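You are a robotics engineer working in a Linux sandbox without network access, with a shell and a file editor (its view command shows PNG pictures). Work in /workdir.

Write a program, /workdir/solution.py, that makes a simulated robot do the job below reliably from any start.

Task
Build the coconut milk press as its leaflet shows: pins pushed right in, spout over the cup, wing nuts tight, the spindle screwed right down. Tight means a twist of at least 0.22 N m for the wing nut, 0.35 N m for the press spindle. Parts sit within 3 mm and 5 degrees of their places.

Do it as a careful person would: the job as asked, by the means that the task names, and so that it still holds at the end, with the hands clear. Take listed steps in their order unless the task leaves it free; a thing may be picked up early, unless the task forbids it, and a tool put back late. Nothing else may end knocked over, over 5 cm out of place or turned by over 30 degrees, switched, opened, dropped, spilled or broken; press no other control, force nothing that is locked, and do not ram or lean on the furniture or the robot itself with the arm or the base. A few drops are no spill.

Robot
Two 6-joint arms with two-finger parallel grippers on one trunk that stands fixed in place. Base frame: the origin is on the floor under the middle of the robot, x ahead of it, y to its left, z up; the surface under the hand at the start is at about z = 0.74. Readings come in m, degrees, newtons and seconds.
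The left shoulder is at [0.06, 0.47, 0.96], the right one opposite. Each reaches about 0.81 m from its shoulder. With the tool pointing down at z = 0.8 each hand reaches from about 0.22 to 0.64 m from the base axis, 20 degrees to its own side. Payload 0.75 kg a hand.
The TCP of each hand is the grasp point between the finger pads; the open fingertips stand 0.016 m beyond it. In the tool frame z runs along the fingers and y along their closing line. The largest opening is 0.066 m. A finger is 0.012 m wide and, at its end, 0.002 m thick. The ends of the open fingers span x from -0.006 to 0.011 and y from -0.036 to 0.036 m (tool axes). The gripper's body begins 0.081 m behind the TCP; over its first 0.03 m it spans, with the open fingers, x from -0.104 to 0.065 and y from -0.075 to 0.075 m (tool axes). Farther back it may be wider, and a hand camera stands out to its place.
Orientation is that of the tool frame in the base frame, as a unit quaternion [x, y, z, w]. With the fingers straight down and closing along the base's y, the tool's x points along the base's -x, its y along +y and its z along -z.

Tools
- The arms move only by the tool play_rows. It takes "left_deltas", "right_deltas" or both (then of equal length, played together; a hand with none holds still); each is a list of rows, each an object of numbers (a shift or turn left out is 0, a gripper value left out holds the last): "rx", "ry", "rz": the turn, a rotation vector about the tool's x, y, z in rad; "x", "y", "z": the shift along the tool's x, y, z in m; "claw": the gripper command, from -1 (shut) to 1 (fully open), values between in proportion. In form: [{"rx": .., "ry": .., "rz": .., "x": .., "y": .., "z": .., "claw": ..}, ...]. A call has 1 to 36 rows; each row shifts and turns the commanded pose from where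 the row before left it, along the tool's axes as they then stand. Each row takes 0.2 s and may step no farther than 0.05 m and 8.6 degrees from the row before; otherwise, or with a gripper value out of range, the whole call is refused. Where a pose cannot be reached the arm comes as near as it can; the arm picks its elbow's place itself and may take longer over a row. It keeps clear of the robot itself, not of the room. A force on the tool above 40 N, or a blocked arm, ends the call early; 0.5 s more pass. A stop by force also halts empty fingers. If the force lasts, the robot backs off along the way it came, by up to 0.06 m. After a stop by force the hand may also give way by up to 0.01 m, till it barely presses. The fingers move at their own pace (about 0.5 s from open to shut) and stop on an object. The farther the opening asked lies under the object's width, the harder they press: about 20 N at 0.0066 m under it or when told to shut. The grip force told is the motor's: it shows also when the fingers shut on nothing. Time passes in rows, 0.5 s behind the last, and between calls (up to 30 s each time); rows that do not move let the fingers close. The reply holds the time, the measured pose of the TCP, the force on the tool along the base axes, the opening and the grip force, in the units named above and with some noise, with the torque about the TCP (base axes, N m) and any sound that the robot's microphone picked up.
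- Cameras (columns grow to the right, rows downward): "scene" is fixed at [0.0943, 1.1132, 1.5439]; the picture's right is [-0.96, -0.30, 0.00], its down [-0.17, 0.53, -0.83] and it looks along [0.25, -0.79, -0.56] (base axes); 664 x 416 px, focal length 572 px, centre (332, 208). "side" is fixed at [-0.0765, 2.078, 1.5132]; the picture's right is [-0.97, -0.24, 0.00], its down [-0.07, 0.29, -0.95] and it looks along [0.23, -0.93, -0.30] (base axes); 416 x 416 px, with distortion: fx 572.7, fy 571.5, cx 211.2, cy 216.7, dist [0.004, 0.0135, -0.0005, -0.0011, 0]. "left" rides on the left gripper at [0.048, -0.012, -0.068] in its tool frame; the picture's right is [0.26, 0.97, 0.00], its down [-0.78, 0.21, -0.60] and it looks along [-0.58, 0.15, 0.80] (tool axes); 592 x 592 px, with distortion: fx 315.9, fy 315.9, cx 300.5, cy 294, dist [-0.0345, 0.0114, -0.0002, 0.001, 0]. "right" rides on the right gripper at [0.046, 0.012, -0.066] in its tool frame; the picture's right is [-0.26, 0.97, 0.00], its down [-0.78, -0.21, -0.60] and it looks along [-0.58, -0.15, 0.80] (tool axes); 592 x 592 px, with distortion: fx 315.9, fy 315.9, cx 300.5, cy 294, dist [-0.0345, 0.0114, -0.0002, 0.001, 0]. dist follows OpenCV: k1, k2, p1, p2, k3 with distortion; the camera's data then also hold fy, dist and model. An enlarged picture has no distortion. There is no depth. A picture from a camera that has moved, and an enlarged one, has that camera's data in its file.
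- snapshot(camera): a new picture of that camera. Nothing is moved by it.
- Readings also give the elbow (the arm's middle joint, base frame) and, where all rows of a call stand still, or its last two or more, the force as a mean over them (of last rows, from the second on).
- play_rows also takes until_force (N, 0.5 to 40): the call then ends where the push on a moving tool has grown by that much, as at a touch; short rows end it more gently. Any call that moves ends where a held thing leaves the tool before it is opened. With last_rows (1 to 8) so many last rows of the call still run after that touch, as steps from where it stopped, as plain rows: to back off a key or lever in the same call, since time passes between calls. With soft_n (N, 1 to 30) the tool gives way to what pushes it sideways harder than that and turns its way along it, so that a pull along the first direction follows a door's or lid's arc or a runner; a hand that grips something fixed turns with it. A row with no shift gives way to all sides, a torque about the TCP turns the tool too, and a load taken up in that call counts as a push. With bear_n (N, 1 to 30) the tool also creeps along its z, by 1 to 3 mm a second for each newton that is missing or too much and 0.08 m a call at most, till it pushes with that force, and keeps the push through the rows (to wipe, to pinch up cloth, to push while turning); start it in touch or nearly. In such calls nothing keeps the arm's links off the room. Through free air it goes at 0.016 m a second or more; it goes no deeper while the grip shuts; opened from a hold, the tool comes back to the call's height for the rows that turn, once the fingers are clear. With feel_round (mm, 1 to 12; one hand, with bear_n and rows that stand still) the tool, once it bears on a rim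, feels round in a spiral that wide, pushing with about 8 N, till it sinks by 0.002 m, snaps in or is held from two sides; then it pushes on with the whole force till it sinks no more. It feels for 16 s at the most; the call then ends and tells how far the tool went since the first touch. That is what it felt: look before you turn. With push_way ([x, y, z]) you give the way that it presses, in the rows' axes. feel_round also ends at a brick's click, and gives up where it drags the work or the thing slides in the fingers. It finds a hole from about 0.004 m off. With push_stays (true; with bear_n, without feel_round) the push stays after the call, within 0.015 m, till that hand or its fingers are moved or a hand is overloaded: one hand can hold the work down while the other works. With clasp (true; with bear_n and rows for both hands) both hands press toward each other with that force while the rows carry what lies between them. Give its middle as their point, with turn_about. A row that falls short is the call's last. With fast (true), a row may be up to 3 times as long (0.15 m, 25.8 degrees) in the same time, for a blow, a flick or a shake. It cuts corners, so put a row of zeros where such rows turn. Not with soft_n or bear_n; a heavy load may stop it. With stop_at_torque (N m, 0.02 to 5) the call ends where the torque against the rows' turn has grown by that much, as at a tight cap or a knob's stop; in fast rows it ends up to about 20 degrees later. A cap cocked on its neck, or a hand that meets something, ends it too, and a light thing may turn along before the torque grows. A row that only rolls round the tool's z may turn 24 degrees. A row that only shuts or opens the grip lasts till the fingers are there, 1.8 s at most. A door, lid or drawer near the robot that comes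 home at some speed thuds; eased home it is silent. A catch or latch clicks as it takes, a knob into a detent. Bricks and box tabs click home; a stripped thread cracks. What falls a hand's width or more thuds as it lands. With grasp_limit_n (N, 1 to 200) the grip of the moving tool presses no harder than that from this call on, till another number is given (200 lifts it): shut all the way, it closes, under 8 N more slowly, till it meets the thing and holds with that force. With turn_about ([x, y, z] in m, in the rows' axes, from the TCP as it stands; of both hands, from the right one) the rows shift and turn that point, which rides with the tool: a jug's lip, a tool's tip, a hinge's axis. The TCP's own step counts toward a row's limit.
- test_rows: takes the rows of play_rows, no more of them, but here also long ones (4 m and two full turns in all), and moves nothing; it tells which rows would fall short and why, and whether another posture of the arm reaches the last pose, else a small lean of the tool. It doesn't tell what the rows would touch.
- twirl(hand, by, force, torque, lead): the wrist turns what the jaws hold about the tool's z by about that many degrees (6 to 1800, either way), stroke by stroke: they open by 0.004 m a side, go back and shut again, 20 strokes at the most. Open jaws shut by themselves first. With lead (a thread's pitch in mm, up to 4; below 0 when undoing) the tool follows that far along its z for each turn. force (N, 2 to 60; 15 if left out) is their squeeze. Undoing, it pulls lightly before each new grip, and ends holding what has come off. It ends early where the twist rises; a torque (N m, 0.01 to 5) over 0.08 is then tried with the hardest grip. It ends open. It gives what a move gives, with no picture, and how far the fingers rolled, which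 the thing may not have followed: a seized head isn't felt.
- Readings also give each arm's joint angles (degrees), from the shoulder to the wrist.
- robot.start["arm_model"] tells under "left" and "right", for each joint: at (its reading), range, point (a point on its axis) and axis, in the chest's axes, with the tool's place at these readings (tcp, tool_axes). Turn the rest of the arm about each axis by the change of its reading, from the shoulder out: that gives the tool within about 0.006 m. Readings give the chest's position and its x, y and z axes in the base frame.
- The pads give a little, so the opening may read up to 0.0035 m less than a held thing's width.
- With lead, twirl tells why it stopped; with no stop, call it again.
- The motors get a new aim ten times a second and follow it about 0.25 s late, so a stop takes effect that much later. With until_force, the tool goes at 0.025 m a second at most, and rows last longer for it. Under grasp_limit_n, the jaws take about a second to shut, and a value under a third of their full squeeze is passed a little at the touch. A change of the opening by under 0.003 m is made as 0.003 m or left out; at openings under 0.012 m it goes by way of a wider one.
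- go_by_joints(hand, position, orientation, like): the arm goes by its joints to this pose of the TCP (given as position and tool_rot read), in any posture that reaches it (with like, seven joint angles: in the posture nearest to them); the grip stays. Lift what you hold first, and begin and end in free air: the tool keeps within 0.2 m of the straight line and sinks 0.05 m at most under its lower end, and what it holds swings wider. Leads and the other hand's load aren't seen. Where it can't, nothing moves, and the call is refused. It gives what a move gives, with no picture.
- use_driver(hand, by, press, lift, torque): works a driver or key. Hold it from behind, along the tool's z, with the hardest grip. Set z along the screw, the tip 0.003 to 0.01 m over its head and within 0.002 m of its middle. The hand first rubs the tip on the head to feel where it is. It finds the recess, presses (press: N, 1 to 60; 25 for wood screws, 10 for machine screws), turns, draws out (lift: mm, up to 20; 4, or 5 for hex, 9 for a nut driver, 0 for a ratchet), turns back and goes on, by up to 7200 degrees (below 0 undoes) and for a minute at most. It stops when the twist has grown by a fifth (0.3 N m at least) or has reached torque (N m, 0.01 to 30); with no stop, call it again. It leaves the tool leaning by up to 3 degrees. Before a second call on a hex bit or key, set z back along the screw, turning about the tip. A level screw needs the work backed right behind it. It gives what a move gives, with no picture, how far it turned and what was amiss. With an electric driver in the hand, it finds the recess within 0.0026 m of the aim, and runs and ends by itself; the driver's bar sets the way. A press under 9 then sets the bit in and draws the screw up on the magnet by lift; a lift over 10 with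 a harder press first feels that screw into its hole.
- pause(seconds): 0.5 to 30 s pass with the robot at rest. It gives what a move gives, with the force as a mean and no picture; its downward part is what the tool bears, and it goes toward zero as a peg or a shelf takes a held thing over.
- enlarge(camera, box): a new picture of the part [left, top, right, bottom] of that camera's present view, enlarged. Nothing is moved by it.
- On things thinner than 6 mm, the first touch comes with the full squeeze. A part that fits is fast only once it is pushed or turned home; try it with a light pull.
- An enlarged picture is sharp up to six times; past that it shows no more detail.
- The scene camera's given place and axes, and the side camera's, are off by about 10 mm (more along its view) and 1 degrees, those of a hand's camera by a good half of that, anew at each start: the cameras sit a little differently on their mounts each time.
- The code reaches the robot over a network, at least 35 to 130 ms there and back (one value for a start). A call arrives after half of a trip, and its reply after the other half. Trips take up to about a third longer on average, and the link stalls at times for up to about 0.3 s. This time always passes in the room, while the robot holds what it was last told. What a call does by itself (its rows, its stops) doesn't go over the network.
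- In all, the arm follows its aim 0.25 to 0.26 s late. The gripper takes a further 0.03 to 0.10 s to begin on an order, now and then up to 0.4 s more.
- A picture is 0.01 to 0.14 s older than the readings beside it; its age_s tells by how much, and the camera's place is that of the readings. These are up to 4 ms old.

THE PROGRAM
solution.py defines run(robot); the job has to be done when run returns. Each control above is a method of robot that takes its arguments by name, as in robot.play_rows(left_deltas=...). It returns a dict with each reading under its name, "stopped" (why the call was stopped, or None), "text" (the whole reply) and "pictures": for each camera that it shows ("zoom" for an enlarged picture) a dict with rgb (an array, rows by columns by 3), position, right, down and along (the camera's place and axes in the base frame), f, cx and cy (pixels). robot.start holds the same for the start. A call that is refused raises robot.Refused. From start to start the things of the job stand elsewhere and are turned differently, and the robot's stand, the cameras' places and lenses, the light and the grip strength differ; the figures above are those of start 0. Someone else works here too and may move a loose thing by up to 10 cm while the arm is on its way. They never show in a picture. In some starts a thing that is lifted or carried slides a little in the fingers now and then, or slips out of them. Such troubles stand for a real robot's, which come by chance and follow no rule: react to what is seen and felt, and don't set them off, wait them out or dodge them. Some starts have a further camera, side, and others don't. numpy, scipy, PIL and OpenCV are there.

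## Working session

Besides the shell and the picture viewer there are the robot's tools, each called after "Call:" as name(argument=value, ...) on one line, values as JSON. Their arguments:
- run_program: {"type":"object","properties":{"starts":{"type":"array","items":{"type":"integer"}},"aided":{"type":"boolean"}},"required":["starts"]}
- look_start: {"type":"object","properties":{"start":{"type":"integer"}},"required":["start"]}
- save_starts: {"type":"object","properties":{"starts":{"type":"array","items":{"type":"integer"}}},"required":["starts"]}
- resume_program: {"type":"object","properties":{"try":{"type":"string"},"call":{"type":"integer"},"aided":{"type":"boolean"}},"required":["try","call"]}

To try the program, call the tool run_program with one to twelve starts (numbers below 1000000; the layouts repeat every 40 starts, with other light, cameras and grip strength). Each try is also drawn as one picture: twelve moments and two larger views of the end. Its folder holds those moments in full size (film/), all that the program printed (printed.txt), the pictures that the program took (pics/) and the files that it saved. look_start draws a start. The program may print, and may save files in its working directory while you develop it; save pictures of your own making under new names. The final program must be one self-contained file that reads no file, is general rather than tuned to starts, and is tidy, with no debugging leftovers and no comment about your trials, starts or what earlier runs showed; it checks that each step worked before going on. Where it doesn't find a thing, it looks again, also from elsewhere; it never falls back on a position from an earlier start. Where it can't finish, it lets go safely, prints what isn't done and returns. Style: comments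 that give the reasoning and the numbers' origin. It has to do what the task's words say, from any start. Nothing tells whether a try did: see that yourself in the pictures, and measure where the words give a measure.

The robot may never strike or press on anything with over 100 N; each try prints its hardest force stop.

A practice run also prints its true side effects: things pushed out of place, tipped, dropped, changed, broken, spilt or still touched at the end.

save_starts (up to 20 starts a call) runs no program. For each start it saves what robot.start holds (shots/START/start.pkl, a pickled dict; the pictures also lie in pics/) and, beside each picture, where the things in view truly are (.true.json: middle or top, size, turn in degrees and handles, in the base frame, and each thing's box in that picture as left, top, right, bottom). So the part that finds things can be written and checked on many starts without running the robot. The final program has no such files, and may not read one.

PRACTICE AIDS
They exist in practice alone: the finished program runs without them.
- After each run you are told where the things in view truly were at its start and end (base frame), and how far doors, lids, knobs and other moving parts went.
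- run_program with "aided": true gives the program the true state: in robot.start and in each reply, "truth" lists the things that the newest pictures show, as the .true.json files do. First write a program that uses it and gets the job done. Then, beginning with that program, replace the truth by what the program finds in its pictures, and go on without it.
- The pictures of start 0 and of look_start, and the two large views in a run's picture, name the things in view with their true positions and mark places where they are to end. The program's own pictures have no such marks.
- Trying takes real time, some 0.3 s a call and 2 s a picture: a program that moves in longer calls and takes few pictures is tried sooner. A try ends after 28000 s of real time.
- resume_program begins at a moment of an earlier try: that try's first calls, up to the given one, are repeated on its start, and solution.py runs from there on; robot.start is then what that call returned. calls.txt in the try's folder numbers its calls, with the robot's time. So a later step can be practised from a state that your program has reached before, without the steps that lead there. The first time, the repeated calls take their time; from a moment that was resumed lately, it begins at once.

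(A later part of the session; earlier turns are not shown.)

```bash
cd /workdir; cat src/55_eyes.py src/70_plan.py
```

```text
# ---------------------------------------------------------------- looking and measuring

SIGHT = unit([-0.24, 0, 0.97])  # the middle of what a hand's camera sees beside its fingers (tool axes)


class Eyes:
    """Aims the hand cameras, calibrates the arms by them, and measures where things are."""

    def __init__(self, rig):
        self.rig = rig
        self.sightings = []  # (arm, readings, pose in the camera, covariance, spell), of the base
        self.drawn = []
        self.spell = 0       # counts the places where the base has stood

    def look(self, arm, point=None, radius=0.0):
        """An undistorted picture of the ball round a point, or of the camera's whole view."""
        whole = View(arm.lens, arm.T @ arm.mount)
        size = whole.limit[0] + 1
        middle, side = np.full(2, size / 2), size
        if point is not None:
            middle, depth = whole.project(point)
            side = np.clip(2 * radius * whole.f * norm(point - whole.eye) / depth ** 2, size / 6, size)
        corner = np.clip(middle - side / 2, 0, size - side)
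        reply = self.rig.call("enlarge", camera=arm.name, box=[int(v) for v in (*corner, *(corner + side))])
        picture = reply["pictures"]["zoom"]
        # The arm may have crept on since its last reading; the picture tells where it is now.
        q = joints_for(arm.shoulder, told_place(picture) @ inv(arm.told_mount))
        if np.abs(q - arm.q).max() < 2 * DEG:
            arm.q = q
        view = View(picture, arm.T @ arm.mount)
        view.arm, view.q = arm, arm.q
        view.blinds = arm.blinds()[:1] + self.rig.other(arm).blinds()
        return view

    def blinds(self, thing):
        """The things that may hide this one."""
        return [(t.shape, t.T, -0.3 * MM) for t in self.rig.things if t is not thing and t.kind.balls is not None]

    def unhidden(self, arm, q, things, point, radius):
        """The least share of each thing's edges near the point that the camera would see."""
        view = View(arm.lens, arm.chain(q).T @ arm.mount)
        view.blinds = arm.blinds(q)[:1] + self.rig.other(arm).blinds()
        shares = []
        for thing in things:
            points, seen = thing.shape.edges_from(carry(inv(thing.T), view.eye))
            points = carry(thing.T, points[seen])
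            points = points[norm(points - point, axis=1) < radius][::3]
            shares.append(view.sees(points, blinds=self.blinds(thing)).sum() / (len(points) + 1))
        return min(shares, default=1.0)

    def watch(self, arms, point, radius, distance, slope, things=(), dislike=None):
        """Take a picture of the ball round a point, from about this distance and slope (degrees
        over the table), with whichever arm does that best. dislike(arm, postures, directions
        toward the camera) adds to the cost of the viewpoints."""
        rig, options = self.rig, []
        slopes, headings, fars = np.array(list(itertools.product(
            np.arange(15, 90, 12) * DEG, np.arange(0, 360, 15) * DEG, (0.8, 1, 1.3, 1.7, 2.2)))).T
        toward = np.column_stack([np.cos(slopes) * np.cos(headings), np.cos(slopes) * np.sin(headings), np.sin(slopes)])
        rolls = spin(np.arange(8) * np.pi / 4, 0, 1) @ frame(SIGHT, Y)[:3, :3].T
        R = (spin(headings, 0, 1) @ spin(-np.pi / 2 - slopes, 2, 0))[:, None] @ rolls
        for arm in arms:
            T = np.tile(np.eye(4), R.shape[:2] + (1, 1))
            T[..., :3, :3] = R
            T[..., :3, 3] = (point + toward * (distance * fars)[:, None])[:, None] - R @ arm.mount[:3, 3]
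            q = arm.posture(T)
            cost = (0.4 * strain(q) + np.nan_to_num(np.abs(q - arm.q) @ [0.3, 0.3, 0.2, 0.15, 0.15, 0.1])
                    + (1.5 * np.abs(np.log(fars)) + ((slopes / DEG - slope) / 30) ** 2)[:, None])
            if dislike:
                cost = cost + np.nan_to_num(dislike(arm, q, toward[:, None]))
            # A first sieve: the fingertips, the rail's ends and the case on the gripper's back.
            outposts = np.array([[0, 0, 0, 15], [0, 70, -94, 15], [0, -70, -94, 15], [-78, 0, -127, 31]]) * MM
            cost[rig.room(placed(T, outposts), arm=rig.other(arm)) < MARGIN] = np.inf
            best = np.arange(len(q)), cost.argmin(1)  # one roll for each place of the camera
            q, cost = q[best], cost[best]
            order = [i for i in np.argsort(cost)[:100] if np.isfinite(cost[i])]
            if order:
                clear = rig.room(arm.balls(q[order]), arm=rig.other(arm)) > MARGIN
                options += [(cost[i], arm, q[i]) for i, ok in zip(order, clear) if ok]
            eye = (arm.T @ arm.mount)[:3, 3]
            if angle(point - eye, arm.T[:3, :3] @ SIGHT) + np.arctan2(radius, norm(point - eye)) < 22 * DEG:
                # It may as well stay where it is.
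                cost = 1.5 * abs(np.log(norm(point - eye) / distance)) + ((90 - angle(eye - point, Z) / DEG - slope) / 30) ** 2
                options.append((cost - 0.3 + (dislike(arm, arm.q, unit(eye - point)) if dislike else 0), arm, None))
        rated = []
        for cost, arm, q in sorted(options, key=lambda o: o[0])[:60]:
            if len(rated) >= 3 and cost > sorted(r[0] for r in rated)[0]:
                break
            rated.append((cost + 5 * (1 - self.unhidden(arm, q, things, point, radius)), arm, q))
        for _, arm, q in sorted(rated, key=lambda r: r[0])[:6]:
            if q is None or rig.route(arm, q) is not None:
                if q is not None:
                    rig.travel(arm, q)
                return self.look(arm, point, radius)
        raise Trouble("no camera can be brought to look there")

    def find_mount(self, arm):
        """The camera sits differently on its mount each time; the fingers in its picture tell how."""
        arm.grip(WIDEST)
        view = self.look(arm)
        view.C, view.blinds = arm.mount, []
        prior, fingers = Fit(np.eye(4), spread(6, 0.6)), fingers_shape(arm.opening)
        fit = refine(view, fingers, locate(view, fingers, [prior], tries=150, keep=6).T, prior, reach=8)
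        if fit.score > 0.5:
            arm.mount = inv(fit.T) @ arm.mount
        arm.first_mount = arm.mount

    def sighted(self, view, fit):
        """Note where the base shows in a view, and fit the arms' errors to all such notes."""
        eye = lever(carry(fit.T, BASE.shape.middle) - view.eye)
        cov = fit.cov + eye @ spread(0.4, 0.15) @ eye.T  # what the arm's model leaves unexplained
        self.sightings.append((view.arm, view.q, inv(view.C) @ fit.T, cov, self.spell))
        return self.calibrate()

    def calibrate(self):
        """Least squares for each arm's joint offsets, sag and camera mount, and for the places of the
        base, which lies flat on the table. Gives its last place and how ill the last note fits."""
        arms, middle = self.rig.arms, BASE.shape.middle
        # Spreads before any picture: offsets, sag for each N m, the mount after find_mount.
        spreads = np.r_[np.array([1.5, 1.5, 1.5, 3, 3, 3]) * DEG, np.array([1e-3, 0.1, 0.1, 1e-3, 0.5, 1e-3]) * DEG,
                        [0.4 * MM] * 3, [0.2 * DEG] * 3]
        spreads = np.r_[spreads, spreads, np.full(3 * (self.spell + 1), 10.0)]
        x, places = np.zeros(len(spreads)), {}
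        for _ in range(7):
            for arm, own in zip(arms, x[:36].reshape(2, 18)):
                arm.offsets, arm.sag, arm.mount = own[:6], own[6:12], arm.first_mount @ pose(rot(own[15:]), own[12:15])
            information, pull = np.diag(spreads ** -2.0), -x / spreads ** 2
            for arm, q, seen, cov, spell in self.sightings:
                chain = arm.chain(q)
                C = chain.T @ arm.mount
                T = C @ seen
                if spell not in places:
                    places[spell] = pose(rot(heading(T[:3, 0]) * Z), (*T[:2, 3], TABLE))
                miss = change(T, places[spell], middle)
                J, i, j = np.zeros((6, len(x))), 18 * arms.index(arm), 36 + 3 * spell
                joints = chain.jacobian(carry(T, middle))
                J[:, i:i + 18] = np.hstack([joints, joints * chain.load(),
                                            lever(carry(T, middle) - C[:3, 3]) @ np.kron(np.eye(2), C[:3, :3])])
                J[[0, 1, 5], [j, j + 1, j + 2]] = -1
                weight = np.linalg.inv(cov)
                misfit = miss @ weight @ miss
                weight /= 1 + misfit / 30 * (_ > 2)  # a wrong note must not bend the rest
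                information += J.T @ weight @ J
                pull += J.T @ weight @ miss
            step = np.linalg.solve(information, pull)
            x[:36] += step[:36]
            for spell, T in places.items():
                dx, dy, yaw = step[36 + 3 * spell:][:3]
                places[spell] = nudged(T, np.array([dx, dy, 0, 0, 0, yaw]), carry(T, middle))
        self.doubt = np.linalg.inv(information)
        return places[self.spell], misfit

    def camera_doubt(self, view):
        """Covariance of a view's pose, about its eye, as far as the calibration has got."""
        arm, chain = view.arm, view.arm.chain(view.q)
        joints, i = chain.jacobian(view.eye), 18 * self.rig.arms.index(arm)
        J = np.hstack([joints, joints * chain.load(), np.kron(np.eye(2), view.C[:3, :3])])
        return J @ self.doubt[i:i + 18, i:i + 18] @ J.T + spread(0.7, 0.2)


class Gauge:
    """A Kalman filter for the poses of a few things near a point, fed with pictures.

    The working arm is taken as exact, so that what is left of its error goes into the poses of the
    things that it is to reach. Each picture adds its camera's pose as a further unknown.
    """

    def __init__(self, eyes, arm, point, doubts, watched=None):
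        """doubts gives a covariance for each thing, relative to its anchor; anchors come first.
        Those that aren't watched only follow the others."""
        self.eyes, self.arm, self.point, self.things = eyes, arm, point, list(doubts)
        self.scores = {thing: 0.0 for thing in watched or doubts}
        inherits = np.eye(len(doubts))
        for i, thing in enumerate(doubts):
            while isinstance(thing := thing.anchor, Thing):
                inherits[i] += [t is thing for t in doubts]
        A = np.kron(inherits, np.eye(6)) @ block_diag(*(lever(point - thing.middle) for thing in doubts))
        self.first = self.P = A @ block_diag(*doubts.values()) @ A.T

    def take(self, view):
        to_point = lever(self.point - view.eye)
        camera = spread(0.3, 0.08) if view.arm is self.arm else spread(2, 0.4)
        P = block_diag(self.P, to_point @ camera @ to_point.T)
        for i, thing in enumerate(self.things):
            if thing not in self.scores:
                continue
            H = np.kron(np.eye(len(self.things) + 1)[i] - np.eye(len(self.things) + 1)[-1], np.eye(6))
            H = lever(thing.middle - self.point) @ H
            prior = Fit(thing.T, H @ P @ H.T)
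            fit = locate(view, thing.shape, [prior], self.eyes.blinds(thing), tries=60)
            if fit.score < 0.55 * thing.kind.clarity:  # it may have moved since the last picture
                own = np.zeros_like(P)
                own[6 * i:6 * i + 6, 6 * i:6 * i + 6] = self.first[6 * i:6 * i + 6, 6 * i:6 * i + 6] * 2
                wider = Fit(thing.T, H @ (P + own) @ H.T)
                other = locate(view, thing.shape, [wider], self.eyes.blinds(thing), tries=120, keep=5)
                if other.score > max(fit.score + 0.1, 0.55 * thing.kind.clarity):
                    P, prior, fit = P + own, wider, other
            score = fit.score / thing.kind.clarity
            print('      v%d %s %s %.2f share %.2f' % (view.n, view.arm.name, thing.name, score, fit.share), change(prior.T, fit.T, thing.shape.middle) / np.repeat([MM, DEG], 3))
            self.eyes.drawn.append((view, thing.shape, inv(view.C) @ fit.T))
            if score < 0.45:
                continue
            self.scores[thing] = max(self.scores[thing], score)
            # The shapes are true to about 0.1 mm, which blurs above all the distance got from them.
            sight = (thing.middle - view.eye) * (0.002 + 0.1 * MM / thing.shape.size)
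            floor = spread(0.1, 0.1) + block_diag(np.outer(sight, sight), np.zeros((3, 3)))
            firm, firmer = np.linalg.inv(prior.cov), np.linalg.inv(fit.cov)
            soften = np.linalg.inv(np.eye(6) + (firmer - firm) @ floor)
            cov = np.linalg.inv(firm + soften @ (firmer - firm))
            gain = P @ H.T @ firm
            steps = (gain @ cov @ soften @ firmer @ change(prior.T, fit.T, thing.shape.middle)).reshape(-1, 6)
            P = P + gain @ (cov - prior.cov) @ gain.T
            for other, T in zip(self.things, [nudged(t.T, step, self.point) for t, step in zip(self.things, steps)]):
                other.T = T
            view.C = nudged(view.C, steps[-1], self.point)
        self.P = P[:-6, :-6]

    def doubt(self, a, b, way):
        """The largest standard deviation of a's place against b's, and its direction. Along the
        direction 'way' it counts half."""
        H = np.kron([(t is a) - (t is b) for t in self.things], np.eye(6))[:3]
        H = (np.eye(3) - 0.5 * np.outer(way, way)) @ H
        values, vectors = np.linalg.eigh(H @ self.P @ H.T)
        return np.sqrt(values[-1]), vectors[:, -1]

    def narrow(self, a, b, way, radius, enough, arms):
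        """Take pictures across the direction of most doubt till a's place against b's is known."""
        for _ in range(3):
            doubt, direction = self.doubt(a, b, way)
            print('     doubt %.2f' % (doubt / MM), direction)
            if doubt < enough:
                break
            self.take(self.eyes.watch(arms, self.point, radius, 0.22 + radius, 35, [a, b],
                                      lambda arm, q, toward: 4 * (toward @ direction) ** 2 + 3 * np.maximum(toward @ way + 0.2, 0)))
        return self.doubt(a, b, way)[0]


# ---------------------------------------------------------------- choosing holds

HOVER = 0.045  # the open hand waits this far behind a hold, where its camera sees the part
TWIST = 60 * DEG  # a thread is turned so far before it is let go: twice what it takes to catch


class Seat:
    """A place in the press. place() gives the part's pose there, and any of so many turns about
    its z will do. It goes in along 'way', with its point 'tip' first (part's frame, mm), for the
    last 'depth' mm. The guides are the things that it has to meet; it stays with the first.
    It is pushed with 'force' (N) at most, and wriggled in circles of 'wriggle' mm if it sticks.
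    From there a part with a thread is screwed down by 'travel' mm."""

    def __init__(self, name, kind, place, guides, depth, turns=None, tip=(0, 0, 0), way=-Z, radius=0.05,
                 force=6.0, wriggle=1.0, travel=0.0):
        self.name, self.kind, self.place, self.guides = name, kind, place, guides
        self.depth, self.tip, self.way, self.radius = depth * MM, np.array(tip) * MM, way, radius
        self.force, self.wriggle, self.travel = force, wriggle * MM, travel * MM
        self.turns = kind.symmetries if turns is None else np.array([turn(Z, 2 * np.pi * k / turns) for k in range(turns)])

    @property
    def inward(self):
        return self.place()[:3, :3] @ self.way

    def variant(self, T):
        """The allowed turn that comes nearest to the pose T."""
        return min(self.turns, key=lambda S: norm(change(self.place() @ S, T)[3:]))

    def short(self, thing):
        """How far a part still has to go."""
        return (carry(self.place(), self.tip) - carry(thing.T, self.tip)) @ self.inward


class Spot:
    """Poses of a part (n, 4, 4) at which a hand is to take or leave it, with the way that the part
    comes out from there. Tells what each bite costs there, for either arm."""

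    def __init__(self, rig, thing, poses, out=0.03 * Z, twist=0.0):
        self.rig, self.thing, self.poses, self.out, self.twist = rig, thing, poses, out, twist

    def stations(self, G):
        """The tool's poses on the way to and from the holds G: with the part, then without."""
        turned_on = [around(G, self.poses[0][:3, 3], -Z * a) for a in np.linspace(0, self.twist, 4)[1:] if a]
        last = turned_on[-1] if turned_on else G
        return np.stack([moved(G, self.out), G, *turned_on, last @ shift(z=-0.4 * HOVER), last @ shift(z=-HOVER)], -3)

    def bounds(self, arm, grips):
        """The cost of reach alone, for each pose (rows) and grip (columns)."""
        q = arm.posture(self.stations(self.poses[:, None] @ grips), rough=True)
        jumps = np.nan_to_num(np.abs(np.diff(q, axis=-2))).max((-1, -2)) > np.pi  # past a joint's stop
        return np.where(jumps, np.inf, strain(q).max(-1) + 0.15 * np.nan_to_num(np.abs(q[..., 1, 3])))

    def best(self, arm, grip, opening, bounds):
        """The least whole cost of a grip, and the pose that it belongs to."""
        order = [i for i in np.argsort(bounds)[:8] if np.isfinite(bounds[i])]
        if not order:
            return np.inf, None
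        T = self.stations(self.poses[order] @ grip)
        balls = np.concatenate([arm.chain(arm.posture(T, rough=True)).balls(), placed(T, hand_balls(opening))], -2)
        stout = balls[0, 0, :, 3] > 14 * MM  # the hand's body needs more room than its fingers
        fingers, body = (self.rig.room(balls[:, :, part], skip=[self.thing]).min(1) for part in (~stout, stout))
        tight = np.clip(1 - fingers / (8 * MM), 0, 1) ** 2 + 2 * np.clip(1 - body / (18 * MM), 0, 1) ** 2
        cost = np.where((fingers > 0.5 * MM) & (body > 2 * MM), bounds[order] + tight, np.inf)
        return cost.min(), self.poses[order[cost.argmin()]] if np.isfinite(cost.min()) else None


class Plan:
    """Take a part, which lies at the pose 'start', with this arm and bite, and leave it at 'end'."""

    def __init__(self, cost, arm=None, bite=None, start=None, end=None):
        self.cost, self.arm, self.bite, self.start, self.end = cost, arm, bite, start, end


class Planner:
    def __init__(self, rig):
        self.rig = rig

    def source(self, thing, T=None):
        """Where a part is taken from. One that stands in a hole comes out along its axis."""
        T, out = thing.T if T is None else T, 0.03 * Z
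        if thing.kind in (POST, SPINDLE, PLUNGER) and T[2, 2] > 0.9:
            sunk = self.rig.room(placed(T, np.array([[0, 0, z, 0] for z in np.arange(5, 70, 5) * MM])), skip=[thing])
            out = T[:3, 2] * (0.075 if sunk < 0.015 else 0.03)
        return Spot(self.rig, thing, T @ thing.kind.symmetries, out)

    def target(self, thing, seat):
        return Spot(self.rig, thing, seat.place() @ seat.turns, -seat.inward * (seat.depth + 0.014), TWIST * bool(seat.travel))

    def move(self, source, target, arms=None, bites=None, limit=np.inf):
        """The cheapest way to take a part from one Spot to another in one hold."""
        bites = bites or source.thing.kind.bites
        grips, penalties = np.array([b.G for b in bites]), np.array([b.penalty for b in bites])
        plan = Plan(limit)
        for arm in arms or self.rig.arms:
            here, there = source.bounds(arm, grips), target.bounds(arm, grips)
            least = here.min(0) + there.min(0) + penalties
            for i in np.argsort(least):
                if least[i] >= plan.cost:
                    break
                first, start = source.best(arm, grips[i], bites[i].opening, here[:, i])
                if first + there[:, i].min() + penalties[i] < plan.cost:
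                    second, end = target.best(arm, grips[i], bites[i].opening, there[:, i])
                    if first + second + penalties[i] < plan.cost:
                        plan = Plan(first + second + penalties[i], arm, bites[i], start, end)
        return plan

    def onward(self, arm, spot, extra=0.0):
        """The best of a Spot's poses for the part that an arm holds already; None if none will do."""
        grip = inv(arm.held.local)
        return spot.best(arm, grip, arm.bite.opening, spot.bounds(arm, grip[None])[:, 0] + extra)[1]

    def aside(self, arm):
        """A pose in which a held part can be put down: one that it rests in, or else as it hangs."""
        thing = arm.held
        hanging = pose(thing.T[:3, :3])
        for rests in (None, [moved(hanging, -carry(hanging, thing.shape.corners)[:, 2].min() * Z)]):
            poses = np.array([T @ S for T, S in zip(self.free_places(thing, rests=rests), itertools.cycle(thing.kind.symmetries))])
            if len(poses):
                extra = norm(poses[:, :3, 3] - thing.T[:3, 3], axis=1) + (poses @ inv(thing.local))[:, 2, 2]
                if (T := self.onward(arm, Spot(self.rig, thing, poses), extra)) is not None:
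                    return T
        raise Trouble(f"there is no room to put the {thing.name} down")

    def usable(self, spot):
        """For each arm, the bites that work at a Spot, and what they cost."""
        bites = spot.thing.kind.bites
        usable = {}
        for arm in self.rig.arms:
            bounds = spot.bounds(arm, np.array([b.G for b in bites]))
            costs = [spot.best(arm, b.G, b.opening, bounds[:, i])[0] + b.penalty for i, b in enumerate(bites)]
            usable[arm] = [(costs[i], bites[i]) for i in np.argsort(costs)[:40] if np.isfinite(costs[i])]
        return usable

    def free_places(self, thing, keep_off=None, rests=None):
        """Poses in which a part can be put down: flat on one top, and well clear of the rest.
        The table is sure to be there only between the boards' outer edges."""
        rig, kind = self.rig, thing.kind
        corners = np.vstack([carry(t.T, t.shape.corners) for t in rig.things if t.kind in TOPS])
        heights = np.array([carry(rest, kind.weight)[2] for rest in kind.rests])
        if not rests:
            rests = kind.rests[:1] if kind.stands and kind is not POST else [r for r, h in zip(kind.rests, heights) if h < 1.1 * heights.min()]
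        rim = (kind.shape.size + 0.01) * np.array([level(a) for a in np.arange(12) * np.pi / 6] + [0 * X])
        places = []
        for x, y in itertools.product(*(np.arange(a, b, 0.03) for a, b in zip(corners.min(0)[:2], corners.max(0)[:2]))):
            tops = rig.top([x, y, 0] + rim)
            ball = np.array([[x, y, tops[0] + kind.shape.size + 0.02, kind.shape.size + 0.015]])
            low = np.column_stack([[x, y, tops[0] + 0.004] + rim * 1.3, np.zeros(len(rim))])
            if np.ptp(tops) == 0 and rig.room(np.vstack([ball, low]), skip=[thing]) > 0.003 and not (keep_off and keep_off(np.array([x, y, 0]))):
                places.append(np.array([x, y, tops[0]]))
        random = np.random.default_rng(0)
        return [lying(kind, rests[random.integers(len(rests))], random.uniform(0, 2 * np.pi), places[random.integers(len(places))])
                for _ in range(400 if places else 0)]

    def detour(self, source, target=None, keep_off=None):
        """Where no one hold will do: the cheapest way to put the part down so that it can be taken
        anew to the target. With no target, any easy place nearby will do."""
        thing = source.thing
        ends = [self.usable(spot) for spot in (source, target) if spot]
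        rated = []
        for T in self.free_places(thing, keep_off):
            spot = self.source(thing, T)
            costs = [min([np.min(spot.bounds(arm, np.array([b.G for _, b in usable])).min(0) + [c for c, _ in usable])
                          for arm, usable in end.items() if usable], default=np.inf) for end in ends]
            rated.append((sum(costs) + norm(T[:3, 3] - thing.T[:3, 3]) + norm(T[:3, 3] - (target or source).poses[0][:3, 3]), spot))
        best = Plan(np.inf)
        for least, spot in sorted(rated, key=lambda r: r[0])[:25]:
            if least < best.cost + 0.5:
                plan = self.move(source, spot, bites=[b for usable in ends[0].values() for _, b in usable])
                if plan.arm and target:
                    plan.cost += self.move(spot, target, bites=[b for usable in ends[1].values() for _, b in usable]).cost
                best = min(best, plan, key=lambda p: p.cost)
        return best
```

```bash
cd /workdir; cat src/75_hands.py src/80_tow.py
```

```text
# ---------------------------------------------------------------- taking, fitting and leaving parts

class Hands:
    def __init__(self, rig, eyes, finder):
        self.rig, self.eyes, self.finder = rig, eyes, finder

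    def reach(self, arm, T, back):
        """Bring the tool to the pose T by way of a point so far behind it."""
        self.rig.travel(arm, arm.posture(moved(T, back)))
        arm.line(T)

    def close_on(self, plan, thing):
        """Put the fingers round a part, after a last look at it, and shut them."""
        arm, bite, kind = plan.arm, plan.bite, thing.kind
        thing.T, arm.tried = plan.start, (kind, bite)
        if arm.width < WIDEST - 3 * MM:
            arm.grip(WIDEST)
        self.rig.travel(arm, arm.posture(thing.T @ bite.G @ shift(z=-HOVER)))
        view = self.eyes.look(arm, thing.middle, thing.shape.size + 0.02)
        if thing.anchor is None and kind is not BASE:
            fit = self.finder.close_fit(view, kind, thing.T, self.eyes.blinds(thing))
        else:
            fit = locate(view, thing.shape, [Fit(thing.T, spread(3, 1.5))], self.eyes.blinds(thing), tries=80)
        self.eyes.drawn.append((view, thing.shape, inv(view.C) @ fit.T))
        off = change(thing.T, fit.T, bite.centre)
        print('   v%d hover %.2f' % (view.n, fit.merit), off / np.repeat([MM, DEG], 3))
        if fit.merit < LIKELY - 0.05:
            raise Lost(thing)
        thing.T = fit.T
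        if norm(off[:3]) > 0.012 or norm(off[3:]) > 15 * DEG:
            raise Trouble(f"the {thing.name} lies otherwise than it seemed")
        G = thing.T @ bite.G
        if bite.opening * MM < WIDEST - 3 * MM:
            arm.grip(bite.opening * MM)
        arm.line(G @ shift(z=-0.022))
        arm.settle(G @ shift(z=-0.022), within=1.2 * MM, slack=G[:3, 2], tries=4)
        arm.line(G, step=0.008)
        arm.settle(G, within=1.2 * MM, tries=2)
        if norm(change(arm.T, G)[:3]) > 5 * MM:
            raise Trouble(f"the fingers don't get round the {thing.name}")
        arm.grip(0, grasp_limit_n=kind.squeeze)
        print('   width %.1f of %.1f' % (arm.width / MM, bite.width), change(arm.T, G) / np.repeat([MM, DEG], 3))
        if not -5 < arm.width / MM - bite.width < 3.5:
            raise Trouble(f"the fingers shut to {arm.width / MM:.0f} mm on the {thing.name}")

    def take(self, plan, thing, out):
        """Pick a part up, and see how it sits in the hand."""
        arm = plan.arm
        self.close_on(plan, thing)
        # The fingers have drawn the part to their middle.
        centre = carry(inv(arm.T) @ thing.T, plan.bite.centre)
        thing.anchor, thing.local, thing.seat = arm, shift(y=-centre[1]) @ inv(arm.T) @ thing.T, None
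        arm.held, arm.bite = thing, plan.bite
        if out.any():
            arm.line(moved(arm.T, out), step=0.01)
            self.check_hold(arm)

    def grip_doubt(self, arm, size=1.0):
        """A held part shifts along the pads, and above all swings about the closing line."""
        pivot = lever(arm.held.middle - carry(arm.held.T, arm.bite.centre))
        return pivot @ turned(spread(np.array([1.5, 0.7, 1.5]) * size, np.array([2, 4, 2]) * size), arm.T) @ pivot.T

    def check_hold(self, arm):
        """Measure how a part sits in the hand, which it may have slid in."""
        thing = arm.held
        for size in (1, 3, 7):
            before = thing.local
            gauge = Gauge(self.eyes, arm, thing.middle, {thing: self.grip_doubt(arm, size)})
            gauge.take(self.eyes.look(arm, thing.middle, thing.shape.size + 0.005))
            if gauge.scores[thing] > LIKELY:
                return
            thing.local = before
        gauge = Gauge(self.eyes, arm, thing.middle, {thing: self.grip_doubt(arm, 2)})
        gauge.take(self.eyes.watch([self.rig.other(arm)], thing.middle, thing.shape.size + 0.015, 0.3, 30, [thing]))
        if gauge.scores[thing] < LIKELY:
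            raise Trouble(f"the {thing.name} doesn't show in the hand")

    def leave(self, arm, anchor=None):
        """Let go of a part where it is, and draw the hand back."""
        thing = arm.held
        arm.relax()
        thing.attach(anchor)
        arm.held = arm.tried = None
        arm.grip(arm.bite.opening * MM)
        arm.line(arm.T @ shift(z=-HOVER), step=0.012)

    def put_down(self, arm, T):
        """Set the held part down at the pose T. The last 3 mm make sure that it stands."""
        tool = T @ inv(arm.held.local)
        self.reach(arm, moved(tool, 0.008 * Z), 0.022 * Z)
        arm.settle(moved(tool, 0.008 * Z), within=1.5 * MM, tries=3)
        arm.line(moved(tool, -0.003 * Z), step=0.003)
        self.leave(arm)

    def gauge(self, arm, point, seat, thing, doubt):
        """A Gauge for a part and its seat's guides, which have some play on the base."""
        doubts = {self.finder.base: spread(2.5, 0.5)}
        for guide in reversed(seat.guides):
            doubts.setdefault(guide, spread(*guide.kind.play))
        if seat.kind is NUT:  # the stud has only 0.7 mm of play in the crosshead's hole
            post, crosshead = seat.guides
            post.attach(crosshead)
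            hole = lever(post.middle - carry(post.T, (SHOULDER_Z + 16) * MM * Z))
            doubts[post] = hole @ spread((0.5, 0.5, 0.3), (0.8, 0.8, 1.5)) @ hole.T
        return Gauge(self.eyes, arm, point, {**doubts, thing: doubt}, [*seat.guides, thing])

    def line_up(self, arm, seat):
        """Measure a held part and its seat against each other."""
        thing, way = arm.held, seat.inward
        point = carry(thing.T, seat.tip) + (seat.short(thing) - seat.depth) / 2 * way
        gauge = self.gauge(arm, point, seat, thing, self.grip_doubt(arm))
        gauge.take(self.eyes.look(arm, (point + thing.middle) / 2, max(seat.radius, 0.7 * thing.shape.size)))
        for guide in seat.guides if seat.kind is CROSSHEAD else seat.guides[:1]:
            enough = 0.7 * MM if seat.kind is CROSSHEAD else 0.35 * MM
            doubt = gauge.narrow(thing, guide, way, seat.radius, enough, [self.rig.other(arm)])
            print('   lined up, doubt %.2f' % (doubt / MM), change(thing.T, seat.place() @ seat.variant(thing.T), seat.tip) / np.repeat([MM, DEG], 3))
            if gauge.scores[thing] < 0.45:
                raise Trouble(f"the {thing.name} doesn't show in the hand")
            if doubt > enough + 0.85 * MM:
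                raise Lost(self.finder.base)

    @contextlib.contextmanager
    def base_held_down(self, worker, end):
        """A pin takes about as much force as slides the base. So while one arm works its way to the
        pose 'end', the other presses on the plate with 20 N, which about doubles its friction."""
        rig, base, arm = self.rig, self.finder.base, self.rig.other(worker)
        spots = carry(base.T, np.array([(x, y, PLATE) for x, y in itertools.product((50, -110), (-85, -55, 55, 85))]) * MM)
        leans = [-Z] + [level(a) * np.sin(lean) - Z * np.cos(lean) for lean in (20 * DEG, 35 * DEG) for a in np.arange(12) * np.pi / 6]
        T = np.array([frame(z, level(a), p) for p in spots for z in leans for a in np.arange(8) * np.pi / 4]) @ shift(-PAD_X * MM, 0, -TIP * MM)
        q = arm.posture(moved(T, 0.02 * Z))
        cost = strain(q) + 0.1 * np.nan_to_num(np.abs(q - arm.q)).sum(1) + T[:, 2, 2]
        busy = worker.balls(np.array([worker.q, worker.posture(end)])).reshape(-1, 4)
        busy = busy[busy[:, 3] > 5 * MM]
        for i in np.argsort(cost)[:np.isfinite(cost).sum()]:
            balls = arm.balls(q[i], 0)
            if ((cdist(balls[:, :3], busy[:, :3]) - busy[:, 3]).min(1) - balls[:, 3]).min() > 0.035 and rig.room(balls) > 0.012 and rig.room(
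                    arm.balls(arm.posture(moved(T[i], 0.008 * Z)), 0)) > 0.004 and rig.route(arm, q[i]) is not None:
                break
        else:
            print('   no brace')
            yield
            return
        print('   brace', carry(inv(base.T), T[i, :3, 3]) / MM, T[i, :3, 2])
        tip = np.array([PAD_X, 0, TIP]) * MM
        arm.grip(0, grasp_limit_n=200)
        rig.travel(arm, q[i], make_way=False)
        try:
            arm.line(moved(T[i], -2 * MM * Z), step=4 * MM)
            arm.press([arm.T] * 5, [-Z * force for force in (4, 8, 12, 16, 20)], tip)
            print('   braced', change(T[i], arm.T, tip) / np.repeat([MM, DEG], 3), arm.force)
            yield
        finally:
            worker.relax()
            arm.relax()
            arm.line(moved(arm.T, 0.025 * Z))

    def hook(self, arm, seat, goal):
        """The posts lean in their sockets by up to 3 mm at the top, each its own way. So the crosshead
        goes onto one stud first, tilted, and draws that along till the other hole is over its stud."""
        local, holes = arm.held.local, np.array([POST_Y * Y, -POST_Y * Y]) * MM
        tops = sorted((carry(post.T, STUD_TOP * MM * Z) for post in seat.guides), key=lambda top: norm(top - carry(goal, holes[0])))
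        print('   studs apart %.1f' % (norm(tops[0] - tops[1]) / MM))

        def over(T, i, height):
            return moved(T, tops[i] + height * MM * Z - carry(T, holes[i])) @ inv(local)

        tilted = goal @ turn(X, -3 * DEG)  # the second hole stands 8.4 mm higher than the first
        for i, height, lowered in ((0, 2.5, tilted), (1, 3.4, goal)):
            arm.line(over(tilted, i, height), step=5 * MM)
            arm.settle(over(tilted, i, height), carry(local, holes[i]), slack=Z, tries=8 - 4 * i)
            arm.line(over(lowered, i, -5), step=1.5 * MM)

    def insert(self, arm, seat, goal):
        """Push the held part into its seat. Gives how far it stays short."""
        thing, way = arm.held, seat.inward
        tip, across = carry(thing.local, seat.tip), frame(way, goal[:3, 1])[:3, :2].T

        def tool(short, aside=np.zeros(2)):
            return moved(goal, aside @ across - short * way) @ inv(thing.local)

        if seat.kind is CROSSHEAD:
            self.hook(arm, seat, goal)
        elif seat.short(thing) > seat.depth:
            arm.line(tool(seat.depth + 2.5 * MM), about=tip)
            arm.settle(tool(seat.depth + 2.5 * MM), tip, slack=way)
            arm.line(tool(max(seat.depth - 7 * MM, -2 * MM)), step=2.5 * MM)
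        # A pin is a push fit: at the end it gets a little more force than it slid with.
        force, firm, aside, stalls = 0.0, 10.0 * (seat.kind is PIN), np.zeros(2), 0
        short = min(seat.short(thing) + 3 * MM, seat.depth)
        for _ in range(40):
            before, short = short, seat.short(thing)
            off = across @ change(thing.T, goal, seat.tip)[:3]
            print('      F %.0f short %.1f' % (force, short / MM), off / MM, arm.force)
            inside, moving = short < max(seat.depth - 4.5 * MM, 1.5 * MM), before - short > 0.8 * MM
            home = short < (2 * MM if force >= 3 and not moving else 1.2 * MM)
            if stalls == 2 or home and force >= firm:
                break
            if inside and moving and not force and not firm and short > 2 * MM:
                arm.line(tool(-2 * MM), step=4 * MM)
                continue
            if firm and short > 2.5 * MM:
                firm = min(force + 2.5, seat.force)
            if not moving or not force or home:
                most = seat.force if inside else min(seat.force, 11)  # on a rim, more would only shove the base
                stalls += force >= most
                force = min(force + 1 + seat.force / 15, most)
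            # On the rim it is steered back to the middle; a wriggle helps it over chamfers and friction.
            aside = aside * 0.5 if inside else np.clip(aside + 0.6 * off, -2.5 * MM, 2.5 * MM)
            radius = (seat.wriggle if force > 2 else MM) + stalls * MM
            circle = [] if moving or home else [radius * level(a)[:2] for a in np.arange(6) * np.pi / 3]
            poses = [tool(short - 2 * MM, aside + step) for step in (*circle, 0, 0)]
            arm.press(poses, [force * way] * len(poses), tip)
        return short

    def start_thread(self, arm, seat, goal):
        """Turn a nut or the spindle a little under a light push. Once its thread has caught, it
        doesn't follow the hand up."""
        tip = carry(arm.held.local, seat.tip)
        poses = [around(goal, goal[:3, 3], -Z * a) @ inv(arm.held.local) for a in np.linspace(0, TWIST, 13)]
        arm.press(poses, [-3 * Z] * len(poses), tip)
        low = arm.T
        arm.trace([moved(low, up * MM * Z) for up in (3, 6, 9)])
        rise = change(low, arm.T, tip)[2]
        print('   thread: short %.1f rise %.1f' % ((carry(low, tip) - goal[:3, 3])[2] / MM, rise / MM), arm.force)
        if rise < 4 * MM:
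            arm.trace([low])
        return rise < 4 * MM

    def fit(self, arm, seat, end):
        """Bring the held part to its seat, where it is to have about the pose 'end', and put it in.
        A pin or a thread that has been started goes on from where it is."""
        thing, variant = arm.held, seat.variant(end)

        def before():
            return moved(seat.place() @ variant, -seat.inward * (seat.depth + 0.008)) @ inv(thing.local)

        def started():
            off = change(thing.T, seat.place(), seat.tip)[:3]
            return norm(cross(off, seat.inward)) < 4 * MM and seat.short(thing) < seat.depth - (12 * MM if seat.kind is PIN else 0)

        if not started():
            self.reach(arm, before(), -0.006 * seat.inward)
        for _ in range(3):
            self.line_up(arm, seat)
            goal = seat.place() @ variant
            with self.base_held_down(arm, goal @ inv(thing.local)) if seat.kind is PIN else contextlib.nullcontext():
                done = False
                try:
                    short = self.insert(arm, seat, goal)
                    done = self.start_thread(arm, seat, goal) if seat.travel else short < 2.5 * MM or seat.kind is PIN and started()
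                finally:
                    if not done and not (seat.kind is PIN and started()):
                        arm.line(moved(arm.T, seat.inward * (seat.short(thing) - seat.depth - 0.008)), step=5 * MM)
            if done:
                return
            arm.line(before(), step=5 * MM, about=carry(thing.local, seat.tip))
        raise Trouble(f"the {thing.name} doesn't go into its place")

    def back_off(self, arm):
        """After a mishap, get the hand into free air: upward with a part, else back along the fingers."""
        if self.rig.room(arm.balls()) < 0.015:
            arm.relax()
            if not arm.held:
                arm.grip(arm.width + 0.012)
            arm.line(moved(arm.T, 0.03 * Z) if arm.held else arm.T @ shift(z=-0.035), step=0.008)

    def inspect(self, thing, seat):
        """Look at a part in its seat. Gives how far it is off, as a shift (mm) and a turn (degrees)."""
        for doubt in (spread(1.5, 1.5), spread(7, 8)):
            gauge = self.gauge(None, thing.middle, seat, thing, doubt)
            gauge.narrow(thing, seat.guides[-1], 0 * Z, max(seat.radius, thing.shape.size + 0.01), 0.6 * MM, self.rig.arms)
            off = change(seat.place() @ shift(z=-seat.travel) @ seat.variant(thing.T), thing.T, thing.shape.middle)
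            if len(seat.turns) > 2:  # it may be turned any way about its own axis
                off[3:] = cross(seat.place()[:3, 2], thing.T[:3, 2])
            print('   inspect', thing.name, 'score %.2f' % gauge.scores[thing], off / np.repeat([MM, DEG], 3))
            if gauge.scores[thing] > LIKELY - 0.05:
                return norm(off[:3]) / MM, norm(off[3:]) / DEG
        raise Lost(thing)


# ---------------------------------------------------------------- bringing the base within reach

GYRATION = 0.11    # how the base's friction is spread about its middle: measured by pulling at a socket
EASY_REACH = 0.52  # level distance from a shoulder up to which the hand turns freely over the press


class Tower:
    """The nuts and the spindle have to be turned from above, which the arms can do only near the
    robot. So the empty base is first slid nearer, between the boards."""

    def __init__(self, rig, hands, planner):
        self.rig, self.hands, self.planner = rig, hands, planner
        self.base = hands.finder.base
        self.fixed = []  # parts that no hold gets out of the way
        corners = rectangle(-130, 66, -102, 102) * MM
        self.rim = np.array([[*(a + (b - a) * t), 0.004] for a, b in zip(corners, np.roll(corners, -1, 0)) for t in np.arange(16) / 16])

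    def awkwardness(self, T):
        screws = carry(T, np.array([[0, y, 0] for y in (-POST_Y, 0, POST_Y)]) * MM)
        far = np.min([norm((screws - arm.shoulder)[:, :2], axis=1) for arm in self.rig.arms], 0)
        return ((np.maximum(far - EASY_REACH, 0) / 0.025) ** 2).sum() + (heading(T[:3, 0]) / (40 * DEG)) ** 4

    def course(self, handle, way):
        """The base's poses while one of its points is drawn along a straight way."""
        poses = [self.base.T]
        n = int(norm(way) / 0.015) + 1
        for _ in range(n):
            at = carry(poses[-1], handle)
            arm = (at - carry(poses[-1], -0.025 * X)) * [1, 1, 0]
            poses.append(nudged(poses[-1], np.r_[way, cross(arm, way) / (GYRATION ** 2 + arm @ arm)] / n, at))
        return np.array(poses)

    def in_the_way(self, poses):
        """The things that the base would come near."""
        points = placed(poses[1:], np.column_stack([self.rim, np.zeros(len(self.rim))]))[..., :3].reshape(-1, 3)
        now = carry(self.base.T, self.rim)
        near = []
        for thing in self.rig.standing([self.base]):
            if norm(thing.middle - self.base.middle) < thing.shape.size + 0.35:
                before, after = (thing.shape.gap(carry(inv(thing.T), np.vstack([p, p + 0.008 * Z]))).min() for p in (now, points))
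                if after < min(0.008, before - 0.001):
                    near.append(thing)
        return near

    def choose(self):
        """The best pull as (cost, bite, way, poses, parts to clear away first), or None."""
        rig, base = self.rig, self.base
        boards = [carry(t.T, t.shape.corners)[:, 0].min() for t in rig.things if t.kind in (FRAME_BOARD, BASKET_BOARD)]
        # The table reaches at least as far as the boards do, and the pins need room in front.
        nearest = max(min(boards, default=0.37) + 0.05, 0.375)
        spot = Spot(rig, base, base.T[None], 0 * Z)
        handles = {}
        for arm, usable in self.planner.usable(spot).items():
            for cost, bite in usable:
                handles.setdefault(tuple(bite.centre), (cost, arm, bite))
        options = []
        for (cost, arm, bite), dx, dy in itertools.product(handles.values(), np.arange(-0.21, 0.01, 0.015), np.arange(-0.105, 0.11, 0.015)):
            poses = self.course(bite.centre, way := np.array([dx, dy, 0]))
            if poses[-1][0, 3] > nearest and abs(heading(poses[-1][:3, 0])) < max(abs(heading(base.T[:3, 0])), 35 * DEG):
                options.append((self.awkwardness(poses[-1]) + 0.3 * cost + 3 * norm(way), arm, bite, poses))
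        best = (self.awkwardness(base.T) - 1, None, None, None, [])
        for cost, arm, bite, poses in sorted(options, key=lambda o: o[0])[:600]:
            if cost >= best[0]:
                break
            near, path = self.in_the_way(poses), np.unwrap(arm.posture(poses @ bite.G), axis=0)
            if all(t.kind in PARTS and t not in self.fixed for t in near) and cost + len(near) < best[0] and np.isfinite(strain(path)).all():
                best = (cost + len(near), arm, bite, poses, near)
        return best[1:]

    def pull(self, arm, bite, poses):
        hands, base = self.hands, self.base
        hands.close_on(Plan(0, arm, bite, base.T), base)
        end = poses[-1] @ inv(base.T) @ arm.T
        # The soft arm trails by some 50 mm under the friction, so the command has to lead by as much.
        # Led 10 mm upward too, it takes about a quarter of the base's weight off the table.
        lead = 0.01 * Z
        with contextlib.suppress(Trouble):  # if the robot calls the arm blocked, this pull is over
            arm.line(moved(arm.T, lead))
            arm.line(moved(end, lead), step=0.008)
            for _ in range(6):
                behind = (end - arm.T)[:3, 3] * [1, 1, 0]
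                print('   behind', behind / MM, arm.force, arm.T[2, 3] - end[2, 3])
                step = behind * min(0.8, 0.025 / norm(behind))
                if norm(behind) < 6 * MM or norm(arm.force) > 30 or norm(lead + behind) > 0.075:
                    break
                arm.trace([moved(end, lead + step * t) for t in (0.2, 0.4, 0.6, 0.8, 1)])
                lead += step
        arm.relax()
        arm.tried = None
        base.T = moved(poses[-1], (arm.T - end)[:3, 3] * [1, 1, 0])
        arm.grip(bite.opening * MM)
        arm.line(arm.T @ shift(z=-HOVER), step=0.012)
```

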